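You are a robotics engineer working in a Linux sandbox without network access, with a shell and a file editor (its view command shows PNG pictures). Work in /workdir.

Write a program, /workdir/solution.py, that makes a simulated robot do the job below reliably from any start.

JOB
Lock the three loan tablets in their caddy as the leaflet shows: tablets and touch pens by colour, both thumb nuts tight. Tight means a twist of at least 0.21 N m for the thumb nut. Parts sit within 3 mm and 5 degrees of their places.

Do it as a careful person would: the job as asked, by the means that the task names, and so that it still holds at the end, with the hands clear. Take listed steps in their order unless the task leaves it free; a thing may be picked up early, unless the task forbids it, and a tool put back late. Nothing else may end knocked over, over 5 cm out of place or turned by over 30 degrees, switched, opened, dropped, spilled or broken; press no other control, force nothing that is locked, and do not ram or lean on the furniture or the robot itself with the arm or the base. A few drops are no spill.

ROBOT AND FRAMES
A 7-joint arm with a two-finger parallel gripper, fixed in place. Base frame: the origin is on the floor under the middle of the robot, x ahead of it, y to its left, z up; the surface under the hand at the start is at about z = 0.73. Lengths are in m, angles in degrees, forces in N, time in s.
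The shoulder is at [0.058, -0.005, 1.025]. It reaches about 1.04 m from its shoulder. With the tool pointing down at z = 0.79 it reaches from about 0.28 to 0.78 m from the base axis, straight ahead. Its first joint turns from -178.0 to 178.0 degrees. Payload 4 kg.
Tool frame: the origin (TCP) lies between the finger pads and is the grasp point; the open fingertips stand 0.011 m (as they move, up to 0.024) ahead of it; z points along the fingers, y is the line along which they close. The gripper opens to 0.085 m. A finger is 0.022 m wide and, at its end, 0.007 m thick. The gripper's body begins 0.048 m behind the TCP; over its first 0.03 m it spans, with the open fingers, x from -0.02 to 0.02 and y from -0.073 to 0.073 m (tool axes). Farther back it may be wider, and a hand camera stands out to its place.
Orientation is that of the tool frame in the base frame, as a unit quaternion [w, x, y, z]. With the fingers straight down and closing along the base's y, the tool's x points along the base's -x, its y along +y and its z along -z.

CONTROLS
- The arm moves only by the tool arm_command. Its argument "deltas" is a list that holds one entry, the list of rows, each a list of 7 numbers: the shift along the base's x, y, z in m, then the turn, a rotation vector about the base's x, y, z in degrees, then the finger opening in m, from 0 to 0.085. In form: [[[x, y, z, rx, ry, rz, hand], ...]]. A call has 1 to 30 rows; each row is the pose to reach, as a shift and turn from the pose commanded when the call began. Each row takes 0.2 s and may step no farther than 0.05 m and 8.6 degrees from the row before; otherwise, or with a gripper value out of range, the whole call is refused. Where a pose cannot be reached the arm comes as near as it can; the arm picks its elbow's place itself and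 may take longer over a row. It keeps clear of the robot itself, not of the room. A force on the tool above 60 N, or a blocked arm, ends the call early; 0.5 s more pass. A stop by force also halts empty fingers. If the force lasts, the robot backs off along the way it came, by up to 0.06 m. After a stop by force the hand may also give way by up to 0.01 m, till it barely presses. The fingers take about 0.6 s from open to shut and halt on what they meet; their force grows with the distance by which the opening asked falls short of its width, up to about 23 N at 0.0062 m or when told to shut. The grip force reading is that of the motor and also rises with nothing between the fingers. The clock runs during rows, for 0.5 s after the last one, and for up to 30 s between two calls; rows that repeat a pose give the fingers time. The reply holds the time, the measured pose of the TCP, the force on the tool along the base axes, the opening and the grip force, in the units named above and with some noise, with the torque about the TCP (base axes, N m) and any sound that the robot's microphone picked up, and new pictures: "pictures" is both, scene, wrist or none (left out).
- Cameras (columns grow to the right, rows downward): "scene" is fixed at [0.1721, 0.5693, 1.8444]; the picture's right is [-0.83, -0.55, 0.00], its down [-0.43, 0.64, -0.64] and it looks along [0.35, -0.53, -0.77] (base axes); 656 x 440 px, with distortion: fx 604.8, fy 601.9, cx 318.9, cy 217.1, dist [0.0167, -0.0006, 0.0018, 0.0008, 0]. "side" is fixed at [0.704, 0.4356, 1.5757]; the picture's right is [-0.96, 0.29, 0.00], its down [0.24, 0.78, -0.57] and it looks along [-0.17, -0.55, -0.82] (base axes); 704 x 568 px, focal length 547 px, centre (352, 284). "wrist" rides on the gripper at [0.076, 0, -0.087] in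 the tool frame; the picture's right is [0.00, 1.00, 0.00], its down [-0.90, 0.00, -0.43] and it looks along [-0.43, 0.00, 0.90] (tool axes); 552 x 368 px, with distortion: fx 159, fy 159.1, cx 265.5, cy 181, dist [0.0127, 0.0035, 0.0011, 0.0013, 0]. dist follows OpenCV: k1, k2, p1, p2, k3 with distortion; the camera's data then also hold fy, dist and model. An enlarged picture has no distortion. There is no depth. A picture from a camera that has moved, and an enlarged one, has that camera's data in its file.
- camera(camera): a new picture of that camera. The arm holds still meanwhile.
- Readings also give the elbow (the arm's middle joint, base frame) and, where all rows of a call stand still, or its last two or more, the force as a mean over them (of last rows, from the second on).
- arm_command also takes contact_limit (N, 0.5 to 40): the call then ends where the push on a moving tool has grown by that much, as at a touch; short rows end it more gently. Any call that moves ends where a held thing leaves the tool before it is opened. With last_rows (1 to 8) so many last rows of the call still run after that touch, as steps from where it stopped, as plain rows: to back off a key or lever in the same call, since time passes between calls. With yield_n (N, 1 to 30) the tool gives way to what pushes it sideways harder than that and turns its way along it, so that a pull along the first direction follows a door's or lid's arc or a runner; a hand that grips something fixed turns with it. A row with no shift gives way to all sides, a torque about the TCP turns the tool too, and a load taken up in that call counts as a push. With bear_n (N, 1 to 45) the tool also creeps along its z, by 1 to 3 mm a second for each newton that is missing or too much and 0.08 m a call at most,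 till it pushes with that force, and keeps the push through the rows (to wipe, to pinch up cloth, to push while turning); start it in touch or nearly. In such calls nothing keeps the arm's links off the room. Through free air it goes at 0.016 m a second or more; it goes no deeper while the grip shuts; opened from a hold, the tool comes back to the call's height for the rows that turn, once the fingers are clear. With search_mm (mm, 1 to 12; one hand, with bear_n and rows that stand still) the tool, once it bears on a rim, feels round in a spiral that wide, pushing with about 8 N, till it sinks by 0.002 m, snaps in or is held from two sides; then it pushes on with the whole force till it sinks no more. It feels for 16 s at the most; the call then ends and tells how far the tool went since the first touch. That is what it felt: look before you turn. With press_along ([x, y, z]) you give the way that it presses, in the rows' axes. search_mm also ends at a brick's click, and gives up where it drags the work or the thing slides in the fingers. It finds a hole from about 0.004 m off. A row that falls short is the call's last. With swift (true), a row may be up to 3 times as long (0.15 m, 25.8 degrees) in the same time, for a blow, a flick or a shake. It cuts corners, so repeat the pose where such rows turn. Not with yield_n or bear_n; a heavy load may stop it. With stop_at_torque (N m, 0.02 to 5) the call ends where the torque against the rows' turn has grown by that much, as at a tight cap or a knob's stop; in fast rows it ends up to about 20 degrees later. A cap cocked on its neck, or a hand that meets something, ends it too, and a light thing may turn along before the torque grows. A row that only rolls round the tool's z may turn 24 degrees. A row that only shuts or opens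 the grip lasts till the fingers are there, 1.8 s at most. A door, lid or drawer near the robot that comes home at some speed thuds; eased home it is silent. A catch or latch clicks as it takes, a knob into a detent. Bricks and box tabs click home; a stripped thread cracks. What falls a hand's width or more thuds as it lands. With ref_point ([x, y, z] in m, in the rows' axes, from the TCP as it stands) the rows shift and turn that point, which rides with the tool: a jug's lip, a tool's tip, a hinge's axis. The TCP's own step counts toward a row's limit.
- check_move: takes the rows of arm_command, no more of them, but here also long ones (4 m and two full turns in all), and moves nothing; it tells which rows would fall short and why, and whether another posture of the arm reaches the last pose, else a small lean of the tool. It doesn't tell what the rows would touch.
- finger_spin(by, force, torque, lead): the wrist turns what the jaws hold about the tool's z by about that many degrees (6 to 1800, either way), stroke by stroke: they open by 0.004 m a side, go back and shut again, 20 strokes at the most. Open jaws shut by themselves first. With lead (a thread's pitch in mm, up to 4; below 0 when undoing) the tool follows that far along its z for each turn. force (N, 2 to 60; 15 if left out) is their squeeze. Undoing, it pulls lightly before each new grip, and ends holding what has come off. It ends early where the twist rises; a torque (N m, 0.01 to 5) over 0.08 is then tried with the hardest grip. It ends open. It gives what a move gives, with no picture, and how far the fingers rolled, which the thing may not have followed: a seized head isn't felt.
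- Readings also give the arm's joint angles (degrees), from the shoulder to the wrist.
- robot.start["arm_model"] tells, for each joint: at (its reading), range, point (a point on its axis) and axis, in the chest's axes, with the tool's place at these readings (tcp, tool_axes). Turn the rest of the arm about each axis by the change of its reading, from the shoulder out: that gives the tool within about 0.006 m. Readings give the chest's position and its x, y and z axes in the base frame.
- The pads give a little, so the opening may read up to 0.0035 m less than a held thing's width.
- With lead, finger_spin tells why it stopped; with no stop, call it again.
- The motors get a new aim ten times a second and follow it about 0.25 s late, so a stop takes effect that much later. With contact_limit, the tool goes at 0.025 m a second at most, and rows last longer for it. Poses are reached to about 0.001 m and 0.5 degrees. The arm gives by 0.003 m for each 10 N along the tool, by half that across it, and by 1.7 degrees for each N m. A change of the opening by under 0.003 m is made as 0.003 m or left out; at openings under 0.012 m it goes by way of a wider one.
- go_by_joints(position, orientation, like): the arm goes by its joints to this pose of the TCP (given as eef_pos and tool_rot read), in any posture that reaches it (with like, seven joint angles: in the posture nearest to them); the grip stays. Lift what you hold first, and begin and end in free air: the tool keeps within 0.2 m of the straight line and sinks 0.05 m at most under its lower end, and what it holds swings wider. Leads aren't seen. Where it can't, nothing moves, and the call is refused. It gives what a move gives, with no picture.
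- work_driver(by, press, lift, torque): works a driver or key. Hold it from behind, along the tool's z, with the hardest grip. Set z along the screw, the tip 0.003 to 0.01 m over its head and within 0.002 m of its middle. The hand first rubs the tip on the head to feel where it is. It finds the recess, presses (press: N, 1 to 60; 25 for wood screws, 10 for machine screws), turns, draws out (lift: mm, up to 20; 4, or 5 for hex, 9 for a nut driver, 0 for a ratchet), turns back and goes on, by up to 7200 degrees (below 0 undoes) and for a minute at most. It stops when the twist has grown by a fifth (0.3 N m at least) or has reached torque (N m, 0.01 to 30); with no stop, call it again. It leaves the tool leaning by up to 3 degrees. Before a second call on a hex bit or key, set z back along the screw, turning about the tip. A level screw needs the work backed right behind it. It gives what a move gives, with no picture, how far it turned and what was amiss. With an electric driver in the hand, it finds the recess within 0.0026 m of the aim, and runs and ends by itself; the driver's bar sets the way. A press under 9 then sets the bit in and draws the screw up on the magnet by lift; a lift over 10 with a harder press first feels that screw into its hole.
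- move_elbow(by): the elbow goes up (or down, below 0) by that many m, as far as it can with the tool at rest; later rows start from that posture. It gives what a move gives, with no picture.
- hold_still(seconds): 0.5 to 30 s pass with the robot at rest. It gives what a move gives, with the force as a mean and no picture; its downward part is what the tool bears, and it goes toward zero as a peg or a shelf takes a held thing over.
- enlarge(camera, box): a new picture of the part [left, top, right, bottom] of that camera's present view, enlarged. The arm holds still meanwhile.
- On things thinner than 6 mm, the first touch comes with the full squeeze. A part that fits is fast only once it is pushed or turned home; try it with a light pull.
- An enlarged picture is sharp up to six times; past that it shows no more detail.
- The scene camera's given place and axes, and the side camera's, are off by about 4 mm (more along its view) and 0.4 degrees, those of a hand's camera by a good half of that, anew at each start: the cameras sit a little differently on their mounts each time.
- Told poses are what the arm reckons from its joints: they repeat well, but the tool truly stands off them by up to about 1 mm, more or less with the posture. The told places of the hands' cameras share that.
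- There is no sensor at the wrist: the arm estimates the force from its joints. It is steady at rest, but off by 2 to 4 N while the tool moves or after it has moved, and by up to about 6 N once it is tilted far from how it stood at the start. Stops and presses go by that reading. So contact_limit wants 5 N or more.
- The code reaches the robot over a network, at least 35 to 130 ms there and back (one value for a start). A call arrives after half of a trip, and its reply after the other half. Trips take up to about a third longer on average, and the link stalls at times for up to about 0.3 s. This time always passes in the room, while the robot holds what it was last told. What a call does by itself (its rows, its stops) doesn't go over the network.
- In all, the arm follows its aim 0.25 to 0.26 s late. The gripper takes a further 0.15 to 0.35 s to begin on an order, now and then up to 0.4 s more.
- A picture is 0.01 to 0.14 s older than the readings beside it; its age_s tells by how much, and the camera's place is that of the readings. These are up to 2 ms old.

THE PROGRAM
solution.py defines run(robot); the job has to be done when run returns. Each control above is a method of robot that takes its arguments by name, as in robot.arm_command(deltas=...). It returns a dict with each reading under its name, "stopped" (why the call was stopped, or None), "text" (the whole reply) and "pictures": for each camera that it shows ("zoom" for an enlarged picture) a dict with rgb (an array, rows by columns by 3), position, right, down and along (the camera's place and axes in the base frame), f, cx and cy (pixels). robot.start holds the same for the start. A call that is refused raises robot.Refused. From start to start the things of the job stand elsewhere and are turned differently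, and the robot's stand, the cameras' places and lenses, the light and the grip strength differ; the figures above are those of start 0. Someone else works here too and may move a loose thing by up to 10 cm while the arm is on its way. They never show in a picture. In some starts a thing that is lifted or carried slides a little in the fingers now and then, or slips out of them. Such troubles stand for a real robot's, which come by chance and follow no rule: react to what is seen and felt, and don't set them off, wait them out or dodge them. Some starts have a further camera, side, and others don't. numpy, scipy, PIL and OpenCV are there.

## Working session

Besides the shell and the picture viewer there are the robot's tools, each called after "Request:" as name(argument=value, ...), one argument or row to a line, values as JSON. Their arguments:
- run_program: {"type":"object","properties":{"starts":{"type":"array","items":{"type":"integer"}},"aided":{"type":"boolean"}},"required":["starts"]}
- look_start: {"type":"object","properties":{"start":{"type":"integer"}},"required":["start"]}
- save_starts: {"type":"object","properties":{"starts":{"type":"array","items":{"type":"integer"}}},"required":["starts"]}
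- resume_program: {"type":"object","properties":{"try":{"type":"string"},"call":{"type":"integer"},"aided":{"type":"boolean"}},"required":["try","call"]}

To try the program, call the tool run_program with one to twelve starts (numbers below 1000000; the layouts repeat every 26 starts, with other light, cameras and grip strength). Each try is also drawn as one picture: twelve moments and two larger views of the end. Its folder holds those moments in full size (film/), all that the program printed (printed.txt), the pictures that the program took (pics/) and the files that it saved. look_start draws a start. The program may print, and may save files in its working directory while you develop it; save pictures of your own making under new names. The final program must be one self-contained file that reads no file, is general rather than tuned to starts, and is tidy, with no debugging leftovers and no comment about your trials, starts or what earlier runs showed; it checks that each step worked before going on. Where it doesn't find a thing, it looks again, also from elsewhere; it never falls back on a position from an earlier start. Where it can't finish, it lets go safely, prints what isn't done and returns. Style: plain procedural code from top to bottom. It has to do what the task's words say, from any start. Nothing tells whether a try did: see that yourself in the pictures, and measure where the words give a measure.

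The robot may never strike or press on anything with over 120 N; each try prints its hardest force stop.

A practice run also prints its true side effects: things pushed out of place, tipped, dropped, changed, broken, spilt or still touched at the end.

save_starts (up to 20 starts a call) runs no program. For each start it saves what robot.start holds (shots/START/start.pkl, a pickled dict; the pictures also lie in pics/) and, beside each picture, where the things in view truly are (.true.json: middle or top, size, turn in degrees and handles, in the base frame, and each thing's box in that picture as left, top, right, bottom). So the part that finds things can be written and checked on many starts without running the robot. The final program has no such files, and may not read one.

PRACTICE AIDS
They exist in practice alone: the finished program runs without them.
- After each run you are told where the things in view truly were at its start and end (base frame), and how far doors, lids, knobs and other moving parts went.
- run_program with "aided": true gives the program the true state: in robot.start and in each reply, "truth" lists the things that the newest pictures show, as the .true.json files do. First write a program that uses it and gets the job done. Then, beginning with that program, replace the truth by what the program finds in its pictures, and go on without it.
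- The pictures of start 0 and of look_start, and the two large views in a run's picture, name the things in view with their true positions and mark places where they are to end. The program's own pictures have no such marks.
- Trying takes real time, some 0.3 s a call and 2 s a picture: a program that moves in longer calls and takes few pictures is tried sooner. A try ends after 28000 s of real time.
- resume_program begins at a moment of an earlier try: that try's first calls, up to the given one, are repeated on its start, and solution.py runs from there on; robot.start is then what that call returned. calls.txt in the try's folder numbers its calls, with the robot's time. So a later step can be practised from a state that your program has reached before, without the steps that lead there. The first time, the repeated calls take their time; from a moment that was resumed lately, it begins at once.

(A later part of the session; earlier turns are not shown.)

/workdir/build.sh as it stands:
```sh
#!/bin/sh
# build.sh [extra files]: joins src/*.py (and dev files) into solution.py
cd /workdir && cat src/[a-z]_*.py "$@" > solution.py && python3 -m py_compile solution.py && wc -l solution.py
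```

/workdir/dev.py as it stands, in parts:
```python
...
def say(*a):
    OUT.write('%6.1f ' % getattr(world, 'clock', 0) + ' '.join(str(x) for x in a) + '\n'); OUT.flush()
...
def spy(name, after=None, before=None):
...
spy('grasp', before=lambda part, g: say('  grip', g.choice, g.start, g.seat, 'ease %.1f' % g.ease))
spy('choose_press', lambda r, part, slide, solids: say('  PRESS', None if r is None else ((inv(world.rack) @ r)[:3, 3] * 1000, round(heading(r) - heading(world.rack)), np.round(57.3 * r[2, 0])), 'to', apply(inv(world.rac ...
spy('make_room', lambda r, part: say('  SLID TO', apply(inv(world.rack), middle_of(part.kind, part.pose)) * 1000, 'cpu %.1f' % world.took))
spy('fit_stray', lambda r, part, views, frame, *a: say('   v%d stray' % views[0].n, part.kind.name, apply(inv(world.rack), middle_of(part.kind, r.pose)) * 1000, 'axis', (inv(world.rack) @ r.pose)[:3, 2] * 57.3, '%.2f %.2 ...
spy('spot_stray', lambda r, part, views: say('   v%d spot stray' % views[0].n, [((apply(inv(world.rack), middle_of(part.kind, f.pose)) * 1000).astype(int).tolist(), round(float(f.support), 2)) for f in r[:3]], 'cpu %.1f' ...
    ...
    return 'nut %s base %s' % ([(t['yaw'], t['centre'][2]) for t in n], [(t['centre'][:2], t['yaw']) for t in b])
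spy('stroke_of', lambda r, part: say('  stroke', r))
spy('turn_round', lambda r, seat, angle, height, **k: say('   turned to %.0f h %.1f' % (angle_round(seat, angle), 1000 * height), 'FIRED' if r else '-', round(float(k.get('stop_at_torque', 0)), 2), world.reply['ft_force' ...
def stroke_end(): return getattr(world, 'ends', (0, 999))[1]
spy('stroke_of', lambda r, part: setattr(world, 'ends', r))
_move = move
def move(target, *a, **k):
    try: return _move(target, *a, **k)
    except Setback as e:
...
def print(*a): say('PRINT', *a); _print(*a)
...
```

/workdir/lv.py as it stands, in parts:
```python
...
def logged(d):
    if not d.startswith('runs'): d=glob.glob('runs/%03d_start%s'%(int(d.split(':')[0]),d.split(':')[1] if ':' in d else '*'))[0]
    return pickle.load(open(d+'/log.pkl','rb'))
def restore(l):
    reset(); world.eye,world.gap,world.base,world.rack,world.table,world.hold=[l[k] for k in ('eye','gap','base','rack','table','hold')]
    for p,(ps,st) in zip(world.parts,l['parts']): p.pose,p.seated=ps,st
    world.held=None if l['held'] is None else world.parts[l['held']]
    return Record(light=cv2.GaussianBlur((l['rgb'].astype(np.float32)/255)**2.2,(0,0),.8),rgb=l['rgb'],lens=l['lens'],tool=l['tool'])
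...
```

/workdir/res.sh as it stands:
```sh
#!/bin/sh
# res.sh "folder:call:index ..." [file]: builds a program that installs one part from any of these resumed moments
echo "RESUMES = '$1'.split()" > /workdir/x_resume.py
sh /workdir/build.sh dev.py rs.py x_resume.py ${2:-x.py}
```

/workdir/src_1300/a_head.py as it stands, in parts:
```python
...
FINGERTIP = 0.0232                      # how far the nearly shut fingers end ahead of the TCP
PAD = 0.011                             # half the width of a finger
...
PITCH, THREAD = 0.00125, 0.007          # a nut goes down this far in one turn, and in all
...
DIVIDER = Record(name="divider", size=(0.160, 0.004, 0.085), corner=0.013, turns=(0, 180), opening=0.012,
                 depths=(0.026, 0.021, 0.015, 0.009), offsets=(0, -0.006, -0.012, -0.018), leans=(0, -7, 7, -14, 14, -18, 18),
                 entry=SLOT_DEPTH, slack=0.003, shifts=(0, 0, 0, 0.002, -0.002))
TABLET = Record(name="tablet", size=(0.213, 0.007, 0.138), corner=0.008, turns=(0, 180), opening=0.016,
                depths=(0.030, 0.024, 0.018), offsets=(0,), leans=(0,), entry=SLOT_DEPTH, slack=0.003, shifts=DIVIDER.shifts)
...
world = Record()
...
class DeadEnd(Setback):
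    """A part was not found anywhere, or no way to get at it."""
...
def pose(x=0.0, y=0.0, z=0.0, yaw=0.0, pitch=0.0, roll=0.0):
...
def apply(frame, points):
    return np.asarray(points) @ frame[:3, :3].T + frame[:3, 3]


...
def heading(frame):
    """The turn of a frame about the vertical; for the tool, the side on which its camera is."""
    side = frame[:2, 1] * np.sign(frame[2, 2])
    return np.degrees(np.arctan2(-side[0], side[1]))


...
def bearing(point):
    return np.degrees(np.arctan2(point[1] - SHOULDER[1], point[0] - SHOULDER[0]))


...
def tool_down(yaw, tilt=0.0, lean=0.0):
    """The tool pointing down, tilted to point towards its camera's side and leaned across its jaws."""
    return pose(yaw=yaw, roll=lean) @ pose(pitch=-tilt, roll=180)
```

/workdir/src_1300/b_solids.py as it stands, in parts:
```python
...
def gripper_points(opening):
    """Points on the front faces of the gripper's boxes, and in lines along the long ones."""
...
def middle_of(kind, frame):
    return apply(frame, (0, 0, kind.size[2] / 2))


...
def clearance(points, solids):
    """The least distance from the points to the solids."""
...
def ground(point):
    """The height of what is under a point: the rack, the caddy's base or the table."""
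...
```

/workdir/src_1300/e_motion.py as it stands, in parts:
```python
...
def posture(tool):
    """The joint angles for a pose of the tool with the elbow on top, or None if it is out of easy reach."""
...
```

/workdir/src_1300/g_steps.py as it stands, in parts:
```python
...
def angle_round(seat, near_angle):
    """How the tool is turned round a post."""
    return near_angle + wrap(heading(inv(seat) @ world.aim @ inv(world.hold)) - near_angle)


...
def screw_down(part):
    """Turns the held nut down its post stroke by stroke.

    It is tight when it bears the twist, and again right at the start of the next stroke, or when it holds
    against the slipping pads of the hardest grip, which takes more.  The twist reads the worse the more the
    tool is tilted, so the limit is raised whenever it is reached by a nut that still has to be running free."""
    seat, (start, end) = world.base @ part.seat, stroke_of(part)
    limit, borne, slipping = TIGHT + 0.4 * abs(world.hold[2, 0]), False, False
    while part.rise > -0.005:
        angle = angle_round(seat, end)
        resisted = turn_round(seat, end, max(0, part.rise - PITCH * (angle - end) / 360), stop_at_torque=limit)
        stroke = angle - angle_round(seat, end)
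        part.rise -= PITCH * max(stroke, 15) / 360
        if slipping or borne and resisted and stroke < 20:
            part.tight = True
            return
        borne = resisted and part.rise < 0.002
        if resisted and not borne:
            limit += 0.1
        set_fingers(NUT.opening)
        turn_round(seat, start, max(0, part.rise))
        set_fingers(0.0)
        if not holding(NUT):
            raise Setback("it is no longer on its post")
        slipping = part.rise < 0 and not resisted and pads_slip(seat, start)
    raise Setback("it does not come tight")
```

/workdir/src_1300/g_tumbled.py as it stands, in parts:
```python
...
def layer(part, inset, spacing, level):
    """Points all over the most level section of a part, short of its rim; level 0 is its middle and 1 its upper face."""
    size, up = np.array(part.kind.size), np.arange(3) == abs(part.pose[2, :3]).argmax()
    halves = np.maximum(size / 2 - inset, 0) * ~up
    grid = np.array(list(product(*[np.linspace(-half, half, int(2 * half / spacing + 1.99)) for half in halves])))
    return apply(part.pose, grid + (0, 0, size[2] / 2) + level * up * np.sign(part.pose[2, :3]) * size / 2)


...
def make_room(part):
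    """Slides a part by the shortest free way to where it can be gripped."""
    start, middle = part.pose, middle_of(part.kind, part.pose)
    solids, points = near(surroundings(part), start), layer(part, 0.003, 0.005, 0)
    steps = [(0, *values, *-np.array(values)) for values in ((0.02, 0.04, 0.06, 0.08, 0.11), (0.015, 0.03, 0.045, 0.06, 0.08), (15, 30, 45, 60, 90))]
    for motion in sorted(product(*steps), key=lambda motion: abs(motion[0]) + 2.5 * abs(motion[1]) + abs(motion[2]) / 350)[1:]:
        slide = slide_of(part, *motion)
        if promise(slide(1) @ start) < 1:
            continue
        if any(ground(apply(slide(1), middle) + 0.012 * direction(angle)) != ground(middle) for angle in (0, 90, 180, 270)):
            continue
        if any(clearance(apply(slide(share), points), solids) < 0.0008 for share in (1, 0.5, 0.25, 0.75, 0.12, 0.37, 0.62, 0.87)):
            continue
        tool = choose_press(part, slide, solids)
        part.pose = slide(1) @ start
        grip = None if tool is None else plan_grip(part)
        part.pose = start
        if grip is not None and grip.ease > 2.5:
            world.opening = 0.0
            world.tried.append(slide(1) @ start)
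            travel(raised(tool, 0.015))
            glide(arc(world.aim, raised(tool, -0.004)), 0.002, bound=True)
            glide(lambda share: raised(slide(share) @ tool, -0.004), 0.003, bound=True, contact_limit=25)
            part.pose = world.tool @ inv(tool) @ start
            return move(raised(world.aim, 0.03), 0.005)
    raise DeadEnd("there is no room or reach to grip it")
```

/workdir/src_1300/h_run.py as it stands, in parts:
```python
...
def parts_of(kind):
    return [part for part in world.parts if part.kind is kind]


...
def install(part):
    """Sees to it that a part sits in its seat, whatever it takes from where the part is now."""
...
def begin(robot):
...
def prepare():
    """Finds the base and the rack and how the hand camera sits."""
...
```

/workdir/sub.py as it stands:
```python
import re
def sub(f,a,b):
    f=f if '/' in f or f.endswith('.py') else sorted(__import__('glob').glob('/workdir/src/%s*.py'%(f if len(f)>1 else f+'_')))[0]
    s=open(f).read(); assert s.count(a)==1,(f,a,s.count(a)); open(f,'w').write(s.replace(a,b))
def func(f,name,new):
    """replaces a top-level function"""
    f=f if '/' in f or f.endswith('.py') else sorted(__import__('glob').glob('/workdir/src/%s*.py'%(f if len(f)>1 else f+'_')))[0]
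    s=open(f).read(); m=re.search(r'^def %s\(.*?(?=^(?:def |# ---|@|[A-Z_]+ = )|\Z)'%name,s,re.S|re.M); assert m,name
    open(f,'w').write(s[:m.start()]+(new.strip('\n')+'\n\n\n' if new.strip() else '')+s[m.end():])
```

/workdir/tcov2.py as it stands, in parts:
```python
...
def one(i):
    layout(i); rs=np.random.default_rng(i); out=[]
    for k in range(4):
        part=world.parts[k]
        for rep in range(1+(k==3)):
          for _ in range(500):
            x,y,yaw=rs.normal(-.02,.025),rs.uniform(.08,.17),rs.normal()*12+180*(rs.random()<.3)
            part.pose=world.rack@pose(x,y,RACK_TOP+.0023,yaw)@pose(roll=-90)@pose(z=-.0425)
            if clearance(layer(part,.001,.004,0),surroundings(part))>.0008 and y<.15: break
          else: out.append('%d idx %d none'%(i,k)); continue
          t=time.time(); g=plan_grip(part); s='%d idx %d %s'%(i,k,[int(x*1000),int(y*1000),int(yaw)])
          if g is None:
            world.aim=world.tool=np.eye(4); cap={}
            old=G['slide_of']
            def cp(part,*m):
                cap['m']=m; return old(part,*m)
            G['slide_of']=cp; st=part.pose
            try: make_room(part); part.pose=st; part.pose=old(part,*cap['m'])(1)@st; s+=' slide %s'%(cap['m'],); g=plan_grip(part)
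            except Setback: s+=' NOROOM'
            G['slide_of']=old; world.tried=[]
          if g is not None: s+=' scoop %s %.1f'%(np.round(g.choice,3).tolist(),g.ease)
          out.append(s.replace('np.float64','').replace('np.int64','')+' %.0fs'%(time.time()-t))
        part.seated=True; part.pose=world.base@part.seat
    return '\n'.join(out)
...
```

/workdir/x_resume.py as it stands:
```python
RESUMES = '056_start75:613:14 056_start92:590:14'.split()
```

```bash
cd /workdir && python3 - <<'E'
from sub import *
s=open('dev.py').read()
a=s.index("spy('choose_press'"); b=s.index("spy('fit_stray'")
s=s[:a]+'''def _press(r, part, slide, solids):
    world.pressed = (None if r is None else ((inv(world.rack) @ r)[:3, 3] * 1000, round(heading(r) - heading(world.rack)), np.round(57.3 * r[2, 0])), 'to', apply(inv(world.rack) @ slide(1), middle_of(part.kind, part.pose)) * 1000, round(heading(slide(1))))
spy('choose_press', _press)
spy('make_room', lambda r, part: say('  PRESS', *world.pressed, 'SLID TO', apply(inv(world.rack), middle_of(part.kind, part.pose)) * 1000, 'cpu %.1f' % world.took))
'''+s[b:]
s=s.replace("spy('stroke_of', lambda r, part: say('  stroke', r))","""spy('stroke_of', lambda r, part: say('  stroke', r))
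_turn_round = turn_round
def turn_round(seat, *a, **k):
    try: return _turn_round(seat, *a, **k)
    except Setback:
        say('   TURN FAILED', (inv(seat) @ world.tool @ inv(world.hold))[:3, 3] * 1000, world.reply['ft_force'], world.reply['ft_torque'], world.gap, world.joints, world.reply['text'][-200:].replace('\\\\n', ' ')); raise""")
open('dev.py','w').write(s)
E
awk '$1>=200' runs/063_start267/dev.txt | grep -B1 -v "PRESS\|v[0-9]* divider\|v[0-9]* base\|spot stray" | grep -v "^--\|v[0-9]* divider\|v[0-9]* base\|spot stray" | sed 's/np.float64//g; s/  */ /g; s/array//' | cut -c1-150 | tail -75
```

```text
 218.0 taken gap 0.0055 hold [-0.1 0. -0.6] F 19.9 call 81
 234.3 held q [18.7, 52.4, 8.3, 64.3, -29.4, 48.2, 56.7]
 239.1 lowered, left -0.1 [ 0.4 -0.2] F [1.5, 2.0, -1.9] call 88
 245.8 wiggled, left -0.0 True [2.0, -0.6, -1.5]
 252.9 lowered, left 1.1 [0.2 0.3] F [1.3, -0.6, 1.6] call 91
 252.9 slot_in None left 1.1
 252.9 before release 
 258.4 after release 
 260.2 INSTALL divider None [ 0. 20.] call 97
 266.5 grip (8, 0.021, -0.018, -18) 0 0 ease 3.9
 279.5 taken gap 0.0085 hold [ 0.5 0. -0.3] F 21.1 call 105
 282.1 #106 arm_command ['stopped in row 11: the held thing left the tool; the commanded pose is now the measured one']
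 282.1 PRINT divider: it did not come up flat between the fingers (stopped in row 11: the held thing left the tool; the commanded pose is now the meas
 310.6 v28 stray divider [-0.9 64.4 46.5] axis [ 0.1 0.3 57.3] 0.99 0.69 
 310.6 grip (8, 0.021, -0.018, -18) 0 0 ease 4.0
 324.9 taken gap 0.0085 hold [0.5 0. 0.4] F 21.5 call 128
 330.8 #130 arm_command ['stopped in row 9: the held thing left the tool; the commanded pose is now the measured one']
 330.8 MOVE FAILED the arm was stopped on its way (stopped in row 9: the held thing left the tool; the commanded pose is now the measured one) off [ -
 330.8 PRINT divider: the arm was stopped on its way (stopped in row 9: the held thing left the tool; the commanded pose is now the measured one)
 394.8 v40 stray divider [ 5.3 105.4 29.6] axis [ 12.3 -56. -0.5] 0.87 0.77 
 394.8 v8 spot sleeve [(0.62, [412, 388]), (0.62, [376, 435]), (0.36, [819, 103]), (0.33, [202, 549])]
 400.1 v44 sleeve [-0.1 0. 0. 0. ] 1.00 
 400.1 v8 spot sleeve [(0.62, [376, 435]), (0.36, [819, 103]), (0.33, [202, 549]), (0.31, [191, 537])]
 403.6 v45 sleeve [-0.2 -0.1 0. 0. ] 0.87 
 403.6 v8 spot lock bar [(0.97, [613, 414]), (0.46, [599, 404]), (0.15, [638, 434])]
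 407.9 v46 lock bar [ 1.7 -0.2 0. 0. ] 0.96 
 407.9 v8 spot thumb nut [(1.0, [459, 319]), (0.98, [533, 168]), (0.38, [572, 626]), (0.18, [342, 747])]
 411.2 v47 thumb nut [ 0.8 -0.5 0. 0. ] 1.00 
 411.2 v8 spot thumb nut [(0.98, [533, 168]), (0.38, [572, 626]), (0.18, [342, 747])]
 414.5 v48 thumb nut [ 0.9 -0.8 0. 0. ] 1.00 
 414.5 PRESS (([ 77.4, 127.3, 57. ]), -16, (20.0)) to [-72.8 88.3 29.6] -15
 456.3 SLID TO [-69.7 89.8 29.5] cpu 11.3
 470.7 v49 stray divider [-66.6 89.8 29.3] axis [ 9. -56.6 -0.8] 0.29 0.25 
 517.1 v59 stray divider [ 1.7 101.1 29.5] axis [ 9.1 -56.6 -0.4] 0.85 0.73 
 517.1 PRESS (([ 79.2, 117.8, 55.9]), -16, (10.0)) to [-106.9 83.6 29.5] 0
 556.6 SLID TO [-103.3 84.7 29.7] cpu 9.7
 570.6 v63 stray divider [-89.9 86.5 29.7] axis [ 8.3 -56.7 -1.9] 0.23 0.20 
 616.4 v73 stray divider [ 1.4 100.1 29.5] axis [ 8.3 -56.7 -1.8] 0.93 0.80 
 616.4 PRINT divider: there is no room or reach to grip it
 639.0 v77 stray divider [ 1.3 100.3 29.6] axis [ 8.3 -56.7 -1.4] 0.90 0.77 
 639.0 PRESS (([78.3, 88. , 56.2]), -49, (20.0)) to [-80. 103.5 29.6] -15
 683.8 SLID TO [-75.4 103.6 29.7] cpu 17.9
 699.8 v81 stray divider [-73.2 99.1 34.1] axis [ -4.4 -56.9 -5.6] 0.10 0.08 
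 749.1 v91 stray divider [-0.7 96. 29.6] axis [ 3.7 -57.2 -0.7] 0.86 0.74 
 749.1 PRESS (([ 73.4, 106. , 57. ]), -47, (20.0)) to [-60.5 92.1 29.6] -15
 780.6 SLID TO [-58.7 92.8 29.5] cpu 7.9
 796.5 v95 stray divider [-54.6 91.3 29.4] axis [ 1.2 -57.3 -1.2] 0.34 0.30 
 850.3 v105 stray divider [-1.8 92.6 29.4] axis [ 1.3 -57.3 -0.9] 0.84 0.71 
 850.3 PRESS (([ 73.3, 100.6, 56.6]), -18, (20.0)) to [-81.8 90.8 29.4] 0
 878.7 SLID TO [-78.3 90.1 29.6] cpu 3.0
 892.8 v109 stray divider [-63.7 91.2 29.5] axis [ 0.9 -57.3 -1.1] 0.32 0.26 
 948.0 v119 stray divider [-2. 92.5 29.6] axis [ 0.9 -57.3 -1.1] 0.83 0.71 
 948.0 PRESS (([70. , 73.9, 56.5]), -50, (29.0)) to [-62.2 106.5 29.6] -15
 991.8 SLID TO [-59. 106.6 30.1] cpu 19.0
1007.9 v123 stray divider [-59.5 101.5 26.1] axis [ -9.2 -56.4 -4. ] 0.08 0.07 
1061.8 v133 stray divider [-2.5 92. 29.1] axis [ -0. -57.3 -0.5] 0.85 0.73 
1061.8 PRESS (([66.4, 61.6, 55.3]), -51, (37.0)) to [-82.5 122. 29.1] 0
1109.1 SLID TO [-78.8 121.2 30.3] cpu 20.7
1124.8 v137 stray divider [-83.3 122.3 38.8] axis [ -0.1 -57.1 -5. ] 0.07 0.06 
1177.7 v147 stray divider [-2.5 92.2 29.4] axis [ -0. -57.3 -0.5] 0.88 0.75 
1177.7 PRESS (([66.4, 61.7, 55.6]), -51, (37.0)) to [-62.5 122.2 29.4] -15
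1229.2 SLID TO [-59.7 121.5 30. ] cpu 26.3
1245.6 v151 stray divider [-62.5 120.2 24.7] axis [-16.3 -54.9 1.6] 0.02 0.02 
1299.3 v161 stray divider [-2.4 92.6 29.2] axis [ -0. -57.3 0.1] 0.84 0.71 
1299.3 PRESS (([66.5, 62.1, 55.8]), -51, (37.0)) to [-82.4 137.6 29.2] 0
1350.9 SLID TO [-79. 135.8 30. ] cpu 24.4
1366.8 v165 stray divider [-80.7 130.8 32.6] axis [ -4.4 -57.1 -2.3] 0.03 0.03 
1419.5 v175 stray divider [-2.6 93.3 29.7] axis [ -0. -57.3 -0.7] 0.85 0.73 
1419.5 PRESS (([ 72.7, 113.8, 57.3]), -17, (20.0)) to [-82.6 78.3 29.7] 0
1455.6 SLID TO [-78.7 78.2 29.5] cpu 10.4
1469.8 v179 stray divider [-81.5 81.1 29.6] axis [ 3. -56.4 -9.5] 0.03 0.03 
1521.2 v189 stray divider [-2.5 93.3 29.6] axis [ -0. -57.3 -1. ] 0.82 0.70 
1525.5 PRINT Stopped at divider: it does not stay in its place.
1525.5 PRINT Not done: divider, pink tablet, teal tablet, yellow tablet, pink touch pen, teal touch pen, yellow touch pen, sleeve, sleeve, lock bar, t
1525.5 END
```

```bash
cd /workdir && python3 lv.py 63:267/40,41,59,61 2 420 nofit; sed -n '/INSTALL thumb nut/,$p' runs/063_start265/dev.txt | grep "base\|SLIP\|FIRED\|INSTALL\|turned to -65" | sed 's/np.float64//g; s/  */ /g' | cut -c1-120 | head -40
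```

```text
 985.7 INSTALL thumb nut None [ 0. -88.] call 409
1018.0 v96 base [0.8 0.6 0.1 0. ] 0.78
1033.8 turned to -22 h 6.7 FIRED 0.28 [1.2, -1.7, 0.8] 0.03 q [-24, 58, 0, 35, 0, 87, -4]
1053.3 turned to -65 h 6.3 - 0.38 [3.0, -2.5, 1.0] 0.0296 q [-21, 58, 9, 36, -7, 87, -44]
1077.7 turned to -65 h 5.8 - 0.38 [3.7, -4.4, 0.8] 0.03 q [-22, 58, 7, 36, -6, 87, -45]
1099.6 turned to -65 h 5.2 - 0.38 [3.8, -3.4, -0.6] 0.0293 q [-21, 58, 9, 35, -7, 87, -45]
1123.4 turned to -65 h 4.6 - 0.38 [1.5, -2.6, -2.5] 0.0296 q [-21, 58, 10, 35, -8, 87, -44]
1145.1 turned to -65 h 4.1 - 0.38 [1.0, -2.9, -0.4] 0.03 q [-21, 58, 8, 36, -7, 86, -45]
1167.1 turned to -65 h 3.5 - 0.38 [2.5, -3.9, 0.2] 0.0293 q [-21, 58, 10, 36, -8, 86, -45]
1191.1 turned to -65 h 3.0 - 0.38 [2.3, -3.0, 2.1] 0.0296 q [-21, 58, 10, 36, -8, 86, -44]
1213.7 turned to -65 h 2.4 - 0.38 [1.1, -3.2, -0.9] 0.03 q [-20, 58, 11, 36, -9, 86, -44]
1236.0 turned to -65 h 1.9 - 0.38 [1.1, -4.2, -0.5] 0.0293 q [-21, 58, 12, 36, -10, 87, -44]
1257.6 turned to -65 h 1.3 - 0.38 [1.1, -3.5, 0.0] 0.0296 q [-21, 58, 10, 36, -8, 86, -44]
1281.0 turned to -65 h 0.8 - 0.38 [0.5, -4.0, -0.1] 0.03 q [-21, 58, 10, 37, -8, 86, -44]
1303.2 turned to -65 h 0.2 - 0.38 [1.1, -3.9, 0.1] 0.0293 q [-21, 58, 11, 36, -9, 86, -44]
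1325.1 turned to -65 h 0.0 - 0.38 [3.4, -3.6, -0.1] 0.0296 q [-20, 58, 11, 36, -9, 86, -44]
1347.7 SLIP False
1355.0 turned to -65 h 0.0 - 0.38 [-0.5, -2.8, -0.3] 0.03 q [-20, 58, 12, 36, -10, 86, -43]
1378.4 SLIP True
1403.0 v97 base [-0.1 9.5 0.3 -1.3] 0.05
1405.7 v98 spot base 0.94
1409.9 v99 base [ 0.2 -0.1 0.4 0. ] 0.91
1409.9 base [ 680.6 -162.8 756.3] -9.4 cpu 2.6
1412.2 v100 base [ 0.3 0.2 -0.2 0. ] 0.94
1437.1 turned to 4 h 0.0 FIRED 0.28 [0.8, 0.1, 0.3] 0.0293 q [-22, 54, 0, 44, 0, 81, 18]
1446.4 turned to 95 h 0.0 FIRED 0.28 [-1.7, -2.8, -0.3] 0.0289 q [-28, 56, -16, 43, 14, 83, 102]
1456.2 v107 base [-0.2 -0. -0. 0. ] 0.97
1456.2 INSTALL thumb nut None [ 0. 88.] call 568
1485.3 v111 base [-0.1 -0.1 -0. 0.1] 0.79
1501.9 turned to -29 h 6.7 FIRED 0.28 [1.0, -3.2, -1.1] 0.03 q [-4, 51, 7, 49, -5, 80, -28]
1812.2 SLIP False
1815.5 turned to 56 h 0.0 FIRED 0.38 [-2.0, -1.9, 3.6] 0.0289 q [-11, 53, -10, 49, 8, 79, 50]
1859.3 SLIP True
1874.1 v112 base [-0.3 -0.1 -0.3 -0.1] 0.91
1874.1 INSTALL touch pen pink [-128. 40.] call 699
1876.6 v114 base [ 0.4 0.1 -0.1 0.1] 0.86
1899.3 v117 base [-0.3 0.1 0. -0. ] 0.87
1899.3 INSTALL touch pen teal [-128. 0.] call 715
1901.3 v119 base [ 0.1 -0.1 -0.3 -0. ] 0.93
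1926.2 v122 base [ 0.1 -0.1 -0.3 0.1] 0.96
```

View /workdir/pics/t.png

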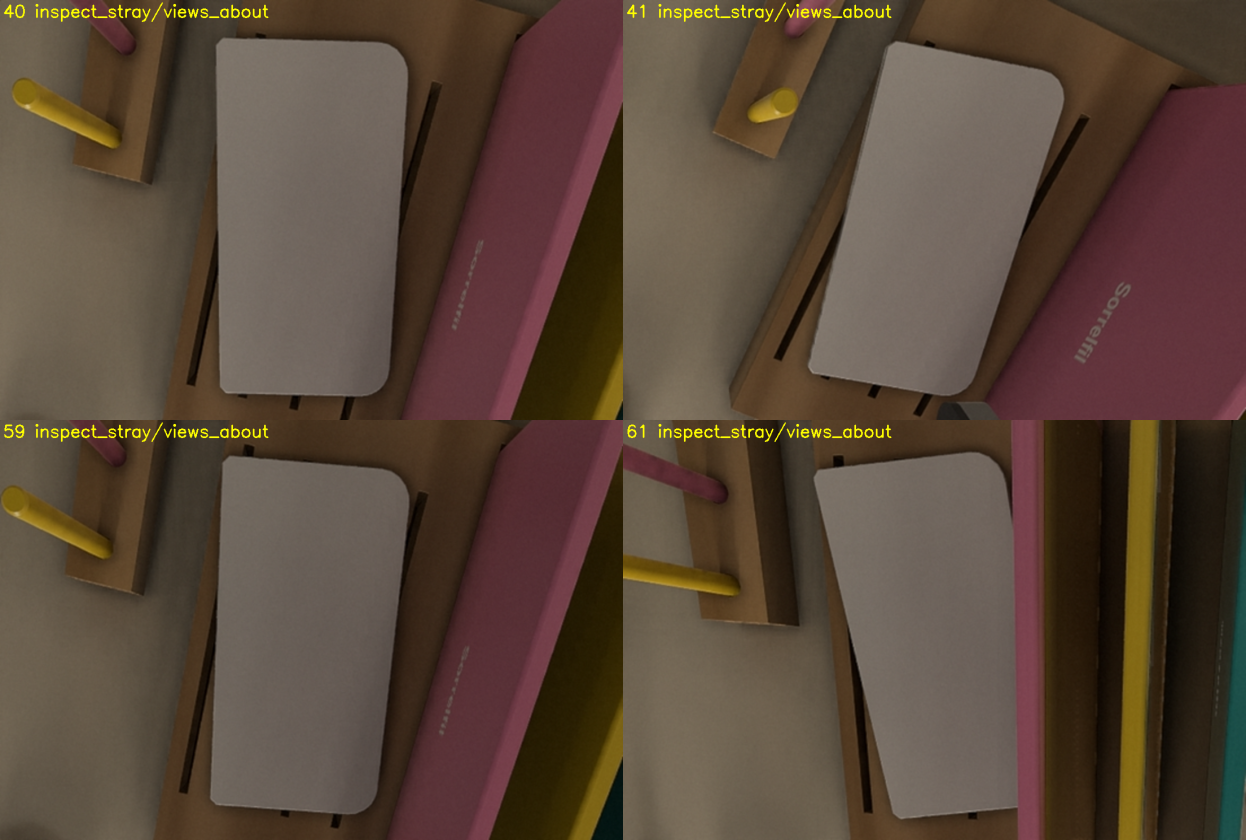

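```bash
cd /workdir && grep -l "post is no longer" runs/*/printed.txt; awk '$2>1365 && $2<1392' runs/063_start270/calls.txt; awk '$2>1376 && $2<1390' runs/063_start265/calls.txt; cat rs.py; cat x.py; python3 - <<'E'
from sub import *
func('g_tumbled','choose_press','''
def pushes(part, way):
    """Spots, turns and tilts at which the shut fingers stand behind a part and meet it with a steep face."""
    course = abs(way @ part.pose[:3, :3]) / norm(way) + 1e-6
    extents = np.array(part.kind.size) / 2 / course
    stances = [(side, tilt, 0.010) for tilt, side in product((0, 10, -10, 20, -20), (90, -90))]
    stances += [(180 * (tilt > 0), tilt, 0.005) for tilt in (10, -10, 20, -20, 30)]
    return [(middle_of(part.kind, part.pose) - way / norm(way) * (extents.min() + gap) + [0, 0, 0.0027],
             np.degrees(np.arctan2(way[1], way[0])) + side, tilt) for side, tilt, gap in stances if course[extents.argmin()] > 0.9]


def choose_press(part, slide, solids):
    """The pose from which the shut fingers go down to slide a part, or None.

    For a straight way they get behind it.  Else they press on it, far back, lest its front edge catch on a slot."""
    middle = middle_of(part.kind, part.pose)
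    way = apply(slide(1), middle) - middle
    spots = [spot for spot in layer(part, 0.007, 0.015, 1)
             if all(ground(apply(slide(share), spot)) == ground(middle) for share in (0, 1))]

    def cost(choice):
        spot, yaw, tilt = choice
        ahead, aside = (spot - middle) @ way, np.cross(spot - middle, way)[2]
        return (2 * ahead + abs(aside)) / (norm(way) + 0.001) + 0.0005 * abs(tilt) + 0.00003 * abs(yaw - bearing(middle))

    presses = sorted(product(spots, bearing(middle) + np.arange(-150, 151, 30), (0, 10, -10, 20, -20, 30, 40, 50)), key=cost)
    for spot, yaw, tilt in (pushes(part, way) if abs(heading(slide(1))) < 1 else []) + presses:
        tool = pose(*spot) @ tool_down(yaw, tilt) @ pose(PAD * np.sign(tilt), 0, -FINGERTIP)
        tools = [slide(share) @ tool for share in (0, 0.5, 1)]
        if all(posture(frame) is not None and clearance(apply(frame, gripper_points(0.0)), solids) > 0.0025 for frame in tools):
            return tool
    return None
''')
sub('g_tumbled','''+ abs(motion[2]) / 350)[1:]''','''+ abs(motion[2]) ** 0.5 / 30)[1:]''')
E
cat tcov2.py
```

```text
runs/039_start53/printed.txt
runs/063_start265/printed.txt
runs/063_start270/printed.txt
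520 1367.2 s arm_command
521 1368.8 s arm_command
522 1373.4 s arm_command
523 1378.0 s arm_command
524 1379.2 s arm_command
525 1381.2 s arm_command
526 1383.6 s arm_command
527 1384.8 s arm_command
528 1386.0 s arm_command
529 1387.7 s arm_command
530 1391.1 s arm_command
526 1377.0 s arm_command
527 1378.4 s arm_command
528 1385.4 s arm_command
529 1387.4 s arm_command
530 1389.8 s arm_command

# ---- resuming from a logged state (development only)
def resume_state(robot, folder, call):
    begin(robot)
    entry = [l for l in pickle.load(open('/workdir/runs/%s/log.pkl' % folder, 'rb')) if l['call'] <= call][-1]
    world.eye, world.base, world.rack, world.table = [entry[k] for k in ('eye', 'base', 'rack', 'table')]
    for p, (ps, st) in zip(world.parts, entry['parts']): p.pose, p.seated = ps, st
    world.truth = entry['truth']
def _run(robot):
    def when(spec):
        folder, call, _ = spec.split(':')
        return float(open('/workdir/runs/%s/calls.txt' % folder).read().split('\n')[int(call) - 1].split()[1])
    folder, call, index = min(RESUMES, key=lambda spec: abs(when(spec) - robot.start['clock'])).split(':'); call, index = int(call), int(index)
    resume_state(robot, folder, call)
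    part = world.parts[index]
    if part.pose is None:
        part.pose = [l['parts'][index][0] for l in pickle.load(open('/workdir/runs/%s/log.pkl' % folder, 'rb')) if l['parts'][index][0] is not None and l['call'] <= call][-1]
    part.fell = world.tool[:3, 3]
    install(part)
    print('installed', robot.n)
from tplan import *
import tplan
G=tplan.choose_grip.__globals__
for n in ('travel','glide','move'): G[n]=lambda *a,**k: None
def one(i):
    layout(i); rs=np.random.default_rng(i); out=[]
    for k in range(4):
        part=world.parts[k]
        for rep in range(1+(k==3)):
          for _ in range(500):
            x,y,yaw=rs.normal(-.02,.025),rs.uniform(.08,.17),rs.normal()*12+180*(rs.random()<.3)
            part.pose=world.rack@pose(x,y,RACK_TOP+.0023,yaw)@pose(roll=-90)@pose(z=-.0425)
            if clearance(layer(part,.001,.004,0),surroundings(part))>.0008 and y<.15: break
          else: out.append('%d idx %d none'%(i,k)); continue
          t=time.time(); g=plan_grip(part); s='%d idx %d %s'%(i,k,[int(x*1000),int(y*1000),int(yaw)])
          if g is None:
            world.aim=world.tool=np.eye(4); cap={}
            old=G['slide_of']
            def cp(part,*m):
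                cap['m']=m; return old(part,*m)
            G['slide_of']=cp; st=part.pose
            try: make_room(part); part.pose=st; part.pose=old(part,*cap['m'])(1)@st; s+=' slide %s'%(cap['m'],); g=plan_grip(part)
            except Setback: s+=' NOROOM'
            G['slide_of']=old; world.tried=[]
          if g is not None: s+=' scoop %s %.1f'%(np.round(g.choice,3).tolist(),g.ease)
          out.append(s.replace('np.float64','').replace('np.int64','')+' %.0fs'%(time.time()-t))
        part.seated=True; part.pose=world.base@part.seat
    return '\n'.join(out)
if __name__=='__main__':
    with Pool(2) as P:
        for o in P.imap(one,[int(a) for a in sys.argv[1:]] or range(26)): print(o,flush=True)
```

```bash
cd /workdir && cat > solution.py <<'E'
def run(robot):
    print(robot.start['text'][:900])
    r = robot.arm_command(deltas=[[[0,0,0,0,0,0,0.0]]*5])
    print(r['text'][:600])
E
export OMP_NUM_THREADS=1 OPENBLAS_NUM_THREADS=1; (nohup python3 tcov2.py > /tmp/d1.txt 2>&1 &) ; grep -B3 -A2 "post is no longer" runs/039_start53/dev.txt | cut -c1-200; python3 - <<'E'
from lv import *
for r,i in (('63:270',14),('63:265',13)):
    L=logged(r); l=[l for l in L if l['call']<520][-1]; restore(l); print(r,(world.base@world.parts[i].seat)[:3,3]*1000, heading(world.base))
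E
```

```text
1345.1    turned to 324 h 0.0 - 0.0 [2.0, -3.2, 0.9] 0.0292  q [-42, 56, 14, 51, -20, 44, 15]
1346.5    turned to 318 h 0.0 - 0.0 [1.0, -1.1, 0.6] 0.0288  q [-40, 56, 18, 51, -19, 43, 8]
1346.5   SLIP True
1349.6 PRINT thumb nut: the post is no longer where it was
1370.9    v92 base [-2.2  1.1  0.2 -1.7] 0.91
1370.9    v93 thumb nut [ 0.  -0.3  0.  -0. ] 0.94 
63:270 [657.2  336.94 888.6 ] 24.54664954129644
63:265 [ 674.58 -268.75  888.31] -5.776195152418201
```

Request:
resume_program(
  try="063_start270",
  call=523,
  aided=true,
)

```text
start 270: the program ran to its end; ended at 1380 s after 1 calls; force stops 0; side effects: caddy nut0 is still touched; picture: runs/064_start270/film.png
truly, at the start (base frame, m): caddy base middle [0.68, 0.251, 0.815], turned -66.0 degrees; loan tablet middle [0.511, 0.486, 0.803], turned -45.0 degrees; loan tablet middle [0.488, 0.509, 0.803], turned -45.0 degrees; loan tablet middle [0.465, 0.532, 0.803], turned -45.0 degrees; divider middle [0.442, 0.555, 0.776], turned -45.0 degrees; divider middle [0.423, 0.574, 0.776], turned -45.0 degrees; divider middle [0.404, 0.593, 0.776], turned -45.0 degrees; divider middle [0.385, 0.612, 0.776], turned -45.0 degrees; touch pen middle [0.361, 0.672, 0.789], turned -45.0 degrees; touch pen middle [0.389, 0.7, 0.789], turned -45.0 degrees; touch pen middle [0.417, 0.728, 0.789], turned -45.0 degrees; lock bar middle [0.585, 0.416, 0.736], turned 47.0 degrees; spacer sleeve middle [0.356, 0.399, 0.748], turned -151.0 degrees; spacer sleeve middle [0.327, 0.446, 0.748], turned 137.0 degrees; thumb nut middle [0.39, 0.244, 0.737], turned 142.0 degrees; thumb nut middle [0.513, 0.427, 0.737], turned 55.0 degrees
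truly, at the end (base frame, m): caddy base middle [0.68, 0.25, 0.815], turned -65.0 degrees; loan tablet middle [0.693, 0.256, 0.805], turned -66.0 degrees; loan tablet middle [0.709, 0.22, 0.805], turned -66.0 degrees; loan tablet middle [0.677, 0.293, 0.805], turned -66.0 degrees; divider middle [0.684, 0.274, 0.778], turned -66.0 degrees; divider middle [0.701, 0.238, 0.778], turned -66.0 degrees; divider middle [0.668, 0.311, 0.778], turned -66.0 degrees; divider middle [0.717, 0.202, 0.778], turned -66.0 degrees; touch pen middle [0.594, 0.167, 0.791], turned -80.0 degrees; touch pen middle [0.56, 0.24, 0.791], turned -80.0 degrees; touch pen middle [0.577, 0.204, 0.791], turned -65.0 degrees; lock bar middle [0.693, 0.257, 0.882], turned -65.0 degrees; spacer sleeve middle [0.656, 0.336, 0.858], turned 178.0 degrees; spacer sleeve middle [0.729, 0.176, 0.858], turned 84.0 degrees; thumb nut middle [0.657, 0.336, 0.902], turned -72.0 degrees; thumb nut middle [0.73, 0.176, 0.895], turned 95.0 degrees
clock: 1378.0
eef_pos: [0.6585, 0.3357, 0.9204]
tool_rot: [0.003, 0.975, -0.222, 0.004]
ft_force: [1.6, -6.1, -0.4]
ft_torque: [-0.06, -0.23, 0.05]
finger_gap: 0.0292
finger_force: 30.9
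joint angles: [29.5, 62.0, 0.7, 26.6, -0.1, 91.3, -54.9]
elbow: [0.3861, 0.179, 1.2219]
joints allow a turn about the tool's z of: [120.0, -240.0]
chest position: [0.0002, -0.0004, 1.0249]
chest axes: [[1.0, 0.0, 0.0], [0.0, 1.0, 0.0002], [0.0, -0.0002, 1.0]]
clock: 1379.6
eef_pos: [0.6584, 0.3357, 0.9204]
tool_rot: [0.003, 0.975, -0.222, 0.004]
ft_force: [1.4, -6.2, -0.4]
mean force: [1.45, -6.25, -0.38]
ft_torque: [-0.06, -0.24, 0.05]
finger_gap: 0.0292
finger_force: 30.7
joint angles: [29.5, 61.9, 0.7, 26.8, -0.1, 91.1, -54.9]
elbow: [0.3861, 0.178, 1.2229]
joints allow a turn about the tool's z of: [120.0, -240.0]
chest position: [0.0002, -0.0004, 1.0249]
chest axes: [[1.0, 0.0, 0.0], [0.0, 1.0, 0.0002], [0.0, -0.0002, 1.0]]
```

```bash
cd /workdir && python3 - <<'E'
from sub import *
sub('g_steps','''        angle = angle_round(seat, end)
        resisted = turn_round(seat, end, max(0, part.rise - PITCH * (angle - end) / 360), stop_at_torque=limit)
''','''        angle = angle_round(seat, end)
        goal = max(end, angle - 30) if slipping else end
        resisted = turn_round(seat, goal, max(0, part.rise - PITCH * (angle - goal) / 360), stop_at_torque=limit)
''')
E
wc -l /tmp/d1.txt; grep -c NOROOM /tmp/d1.txt; grep -c slide /tmp/d1.txt; grep slide /tmp/d1.txt | grep -vc ", 0) scoop";  grep NOROOM /tmp/d1.txt; grep slide /tmp/d1.txt | grep -v ", 0) scoop" | cut -c1-60 | head -20; sh res.sh "063_start267:130:3"
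```

```text
130 /tmp/d1.txt
3
48
10
2 idx 1 [-34, 140, 176] NOROOM 6s
5 idx 1 [0, 142, 175] NOROOM 7s
6 idx 1 [-26, 144, 180] NOROOM 9s
2 idx 3 [13, 112, 193] slide (0.08, (-0.015), (-30)) scoop [
3 idx 3 [-20, 114, 190] slide (0.04, (-0.03), (-30)) scoop [
3 idx 3 [-21, 103, 171] slide (0.08, 0, (-15)) scoop [180.0,
6 idx 3 [32, 106, 182] slide (0.11, 0, (-15)) scoop [0.0, 0.
12 idx 2 [-41, 119, 182] slide (0.04, (-0.015), (-15)) scoop
14 idx 1 [-80, 148, 193] slide (0.02, 0, (-15)) scoop [0.0, 
21 idx 3 [-24, 99, 186] slide (0.04, (-0.015), (-30)) scoop 
23 idx 3 [-76, 112, 182] slide (0, 0, (-15)) scoop [0.0, 0.0
24 idx 3 [-20, 95, 184] slide (0.06, 0, (-15)) scoop [180.0,
24 idx 3 [-6, 102, 193] slide (0.06, (-0.015), (-30)) scoop 
2066 solution.py
```

Request:
resume_program(
  try="063_start267",
  call=130,
  aided=true,
)

```text
start 267: the program ran to its end; ended at 603 s after 101 calls; force stops 0; side effects: none; picture: runs/065_start267/film.png
truly, at the start (base frame, m): caddy base middle [0.706, 0.265, 0.815], turned -36.0 degrees; loan tablet middle [0.511, 0.486, 0.803], turned -45.0 degrees; loan tablet middle [0.488, 0.509, 0.803], turned -45.0 degrees; loan tablet middle [0.465, 0.532, 0.803], turned -45.0 degrees; divider middle [0.442, 0.555, 0.776], turned -45.0 degrees; divider middle [0.423, 0.574, 0.776], turned -45.0 degrees; divider middle [0.404, 0.593, 0.776], turned -45.0 degrees; divider middle [0.385, 0.612, 0.776], turned -45.0 degrees; touch pen middle [0.361, 0.672, 0.789], turned -45.0 degrees; touch pen middle [0.389, 0.7, 0.789], turned -45.0 degrees; touch pen middle [0.417, 0.728, 0.789], turned -45.0 degrees; lock bar middle [0.615, 0.415, 0.736], turned 38.0 degrees; spacer sleeve middle [0.377, 0.435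, 0.748], turned -61.0 degrees; spacer sleeve middle [0.413, 0.389, 0.748], turned 16.0 degrees; thumb nut middle [0.535, 0.167, 0.737], turned -76.0 degrees; thumb nut middle [0.461, 0.319, 0.737], turned -165.0 degrees
truly, at the end (base frame, m): caddy base middle [0.704, 0.263, 0.815], turned -35.0 degrees; loan tablet middle [0.511, 0.486, 0.803], turned -45.0 degrees; loan tablet middle [0.488, 0.509, 0.803], turned -45.0 degrees; loan tablet middle [0.465, 0.532, 0.803], turned -45.0 degrees; divider middle [0.696, 0.286, 0.778], turned -36.0 degrees; divider middle [0.73, 0.262, 0.779], turned -35.0 degrees; divider middle [0.665, 0.309, 0.779], turned -35.0 degrees; divider middle [0.761, 0.24, 0.778], turned -36.0 degrees; touch pen middle [0.361, 0.672, 0.789], turned -45.0 degrees; touch pen middle [0.389, 0.7, 0.789], turned -45.0 degrees; touch pen middle [0.417, 0.728, 0.789], turned -45.0 degrees; lock bar middle [0.615, 0.415, 0.736], turned 38.0 degrees; spacer sleeve middle [0.377, 0.435, 0.748], turned -61.0 degrees; spacer sleeve middle [0.413, 0.389, 0.748], turned 16.0 degrees; thumb nut middle [0.535, 0.167, 0.737], turned -76.0 degrees; thumb nut middle [0.461, 0.319, 0.737], turned -165.0 degrees
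installed 101
```

```bash
cd /workdir; cat xonly.py; cat > xtab.py <<'E'

PLAN = {'divider': (0, 2.5, 7), 'tablet': (0.6, 3, 11), 'touch pen': (0, 2.5, 16), 'sleeve': (0, 2.5, 16), 'lock bar': (0, 2.5, 16), 'thumb nut': (0, 2.5, 16)}
def _run(robot):
    begin(robot)
    prepare()
    try:
        for part in parts_of(DIVIDER) + parts_of(TABLET):
            install(part)
    except Setback as e: print('STOP', e)
_mk = make_room
def make_room(part):
    if part.kind is TABLET: raise DeadEnd('no grip')
    return _mk(part)
E
sh build.sh dev.py xfall.py xtab.py
```

```text
PLAN.update({'divider': (0.5, 2.5, 7.5)})
def _stop(part):
    if part.kind is not DIVIDER: raise SystemError('dividers done')
spy('install', before=_stop)
2082 solution.py
```

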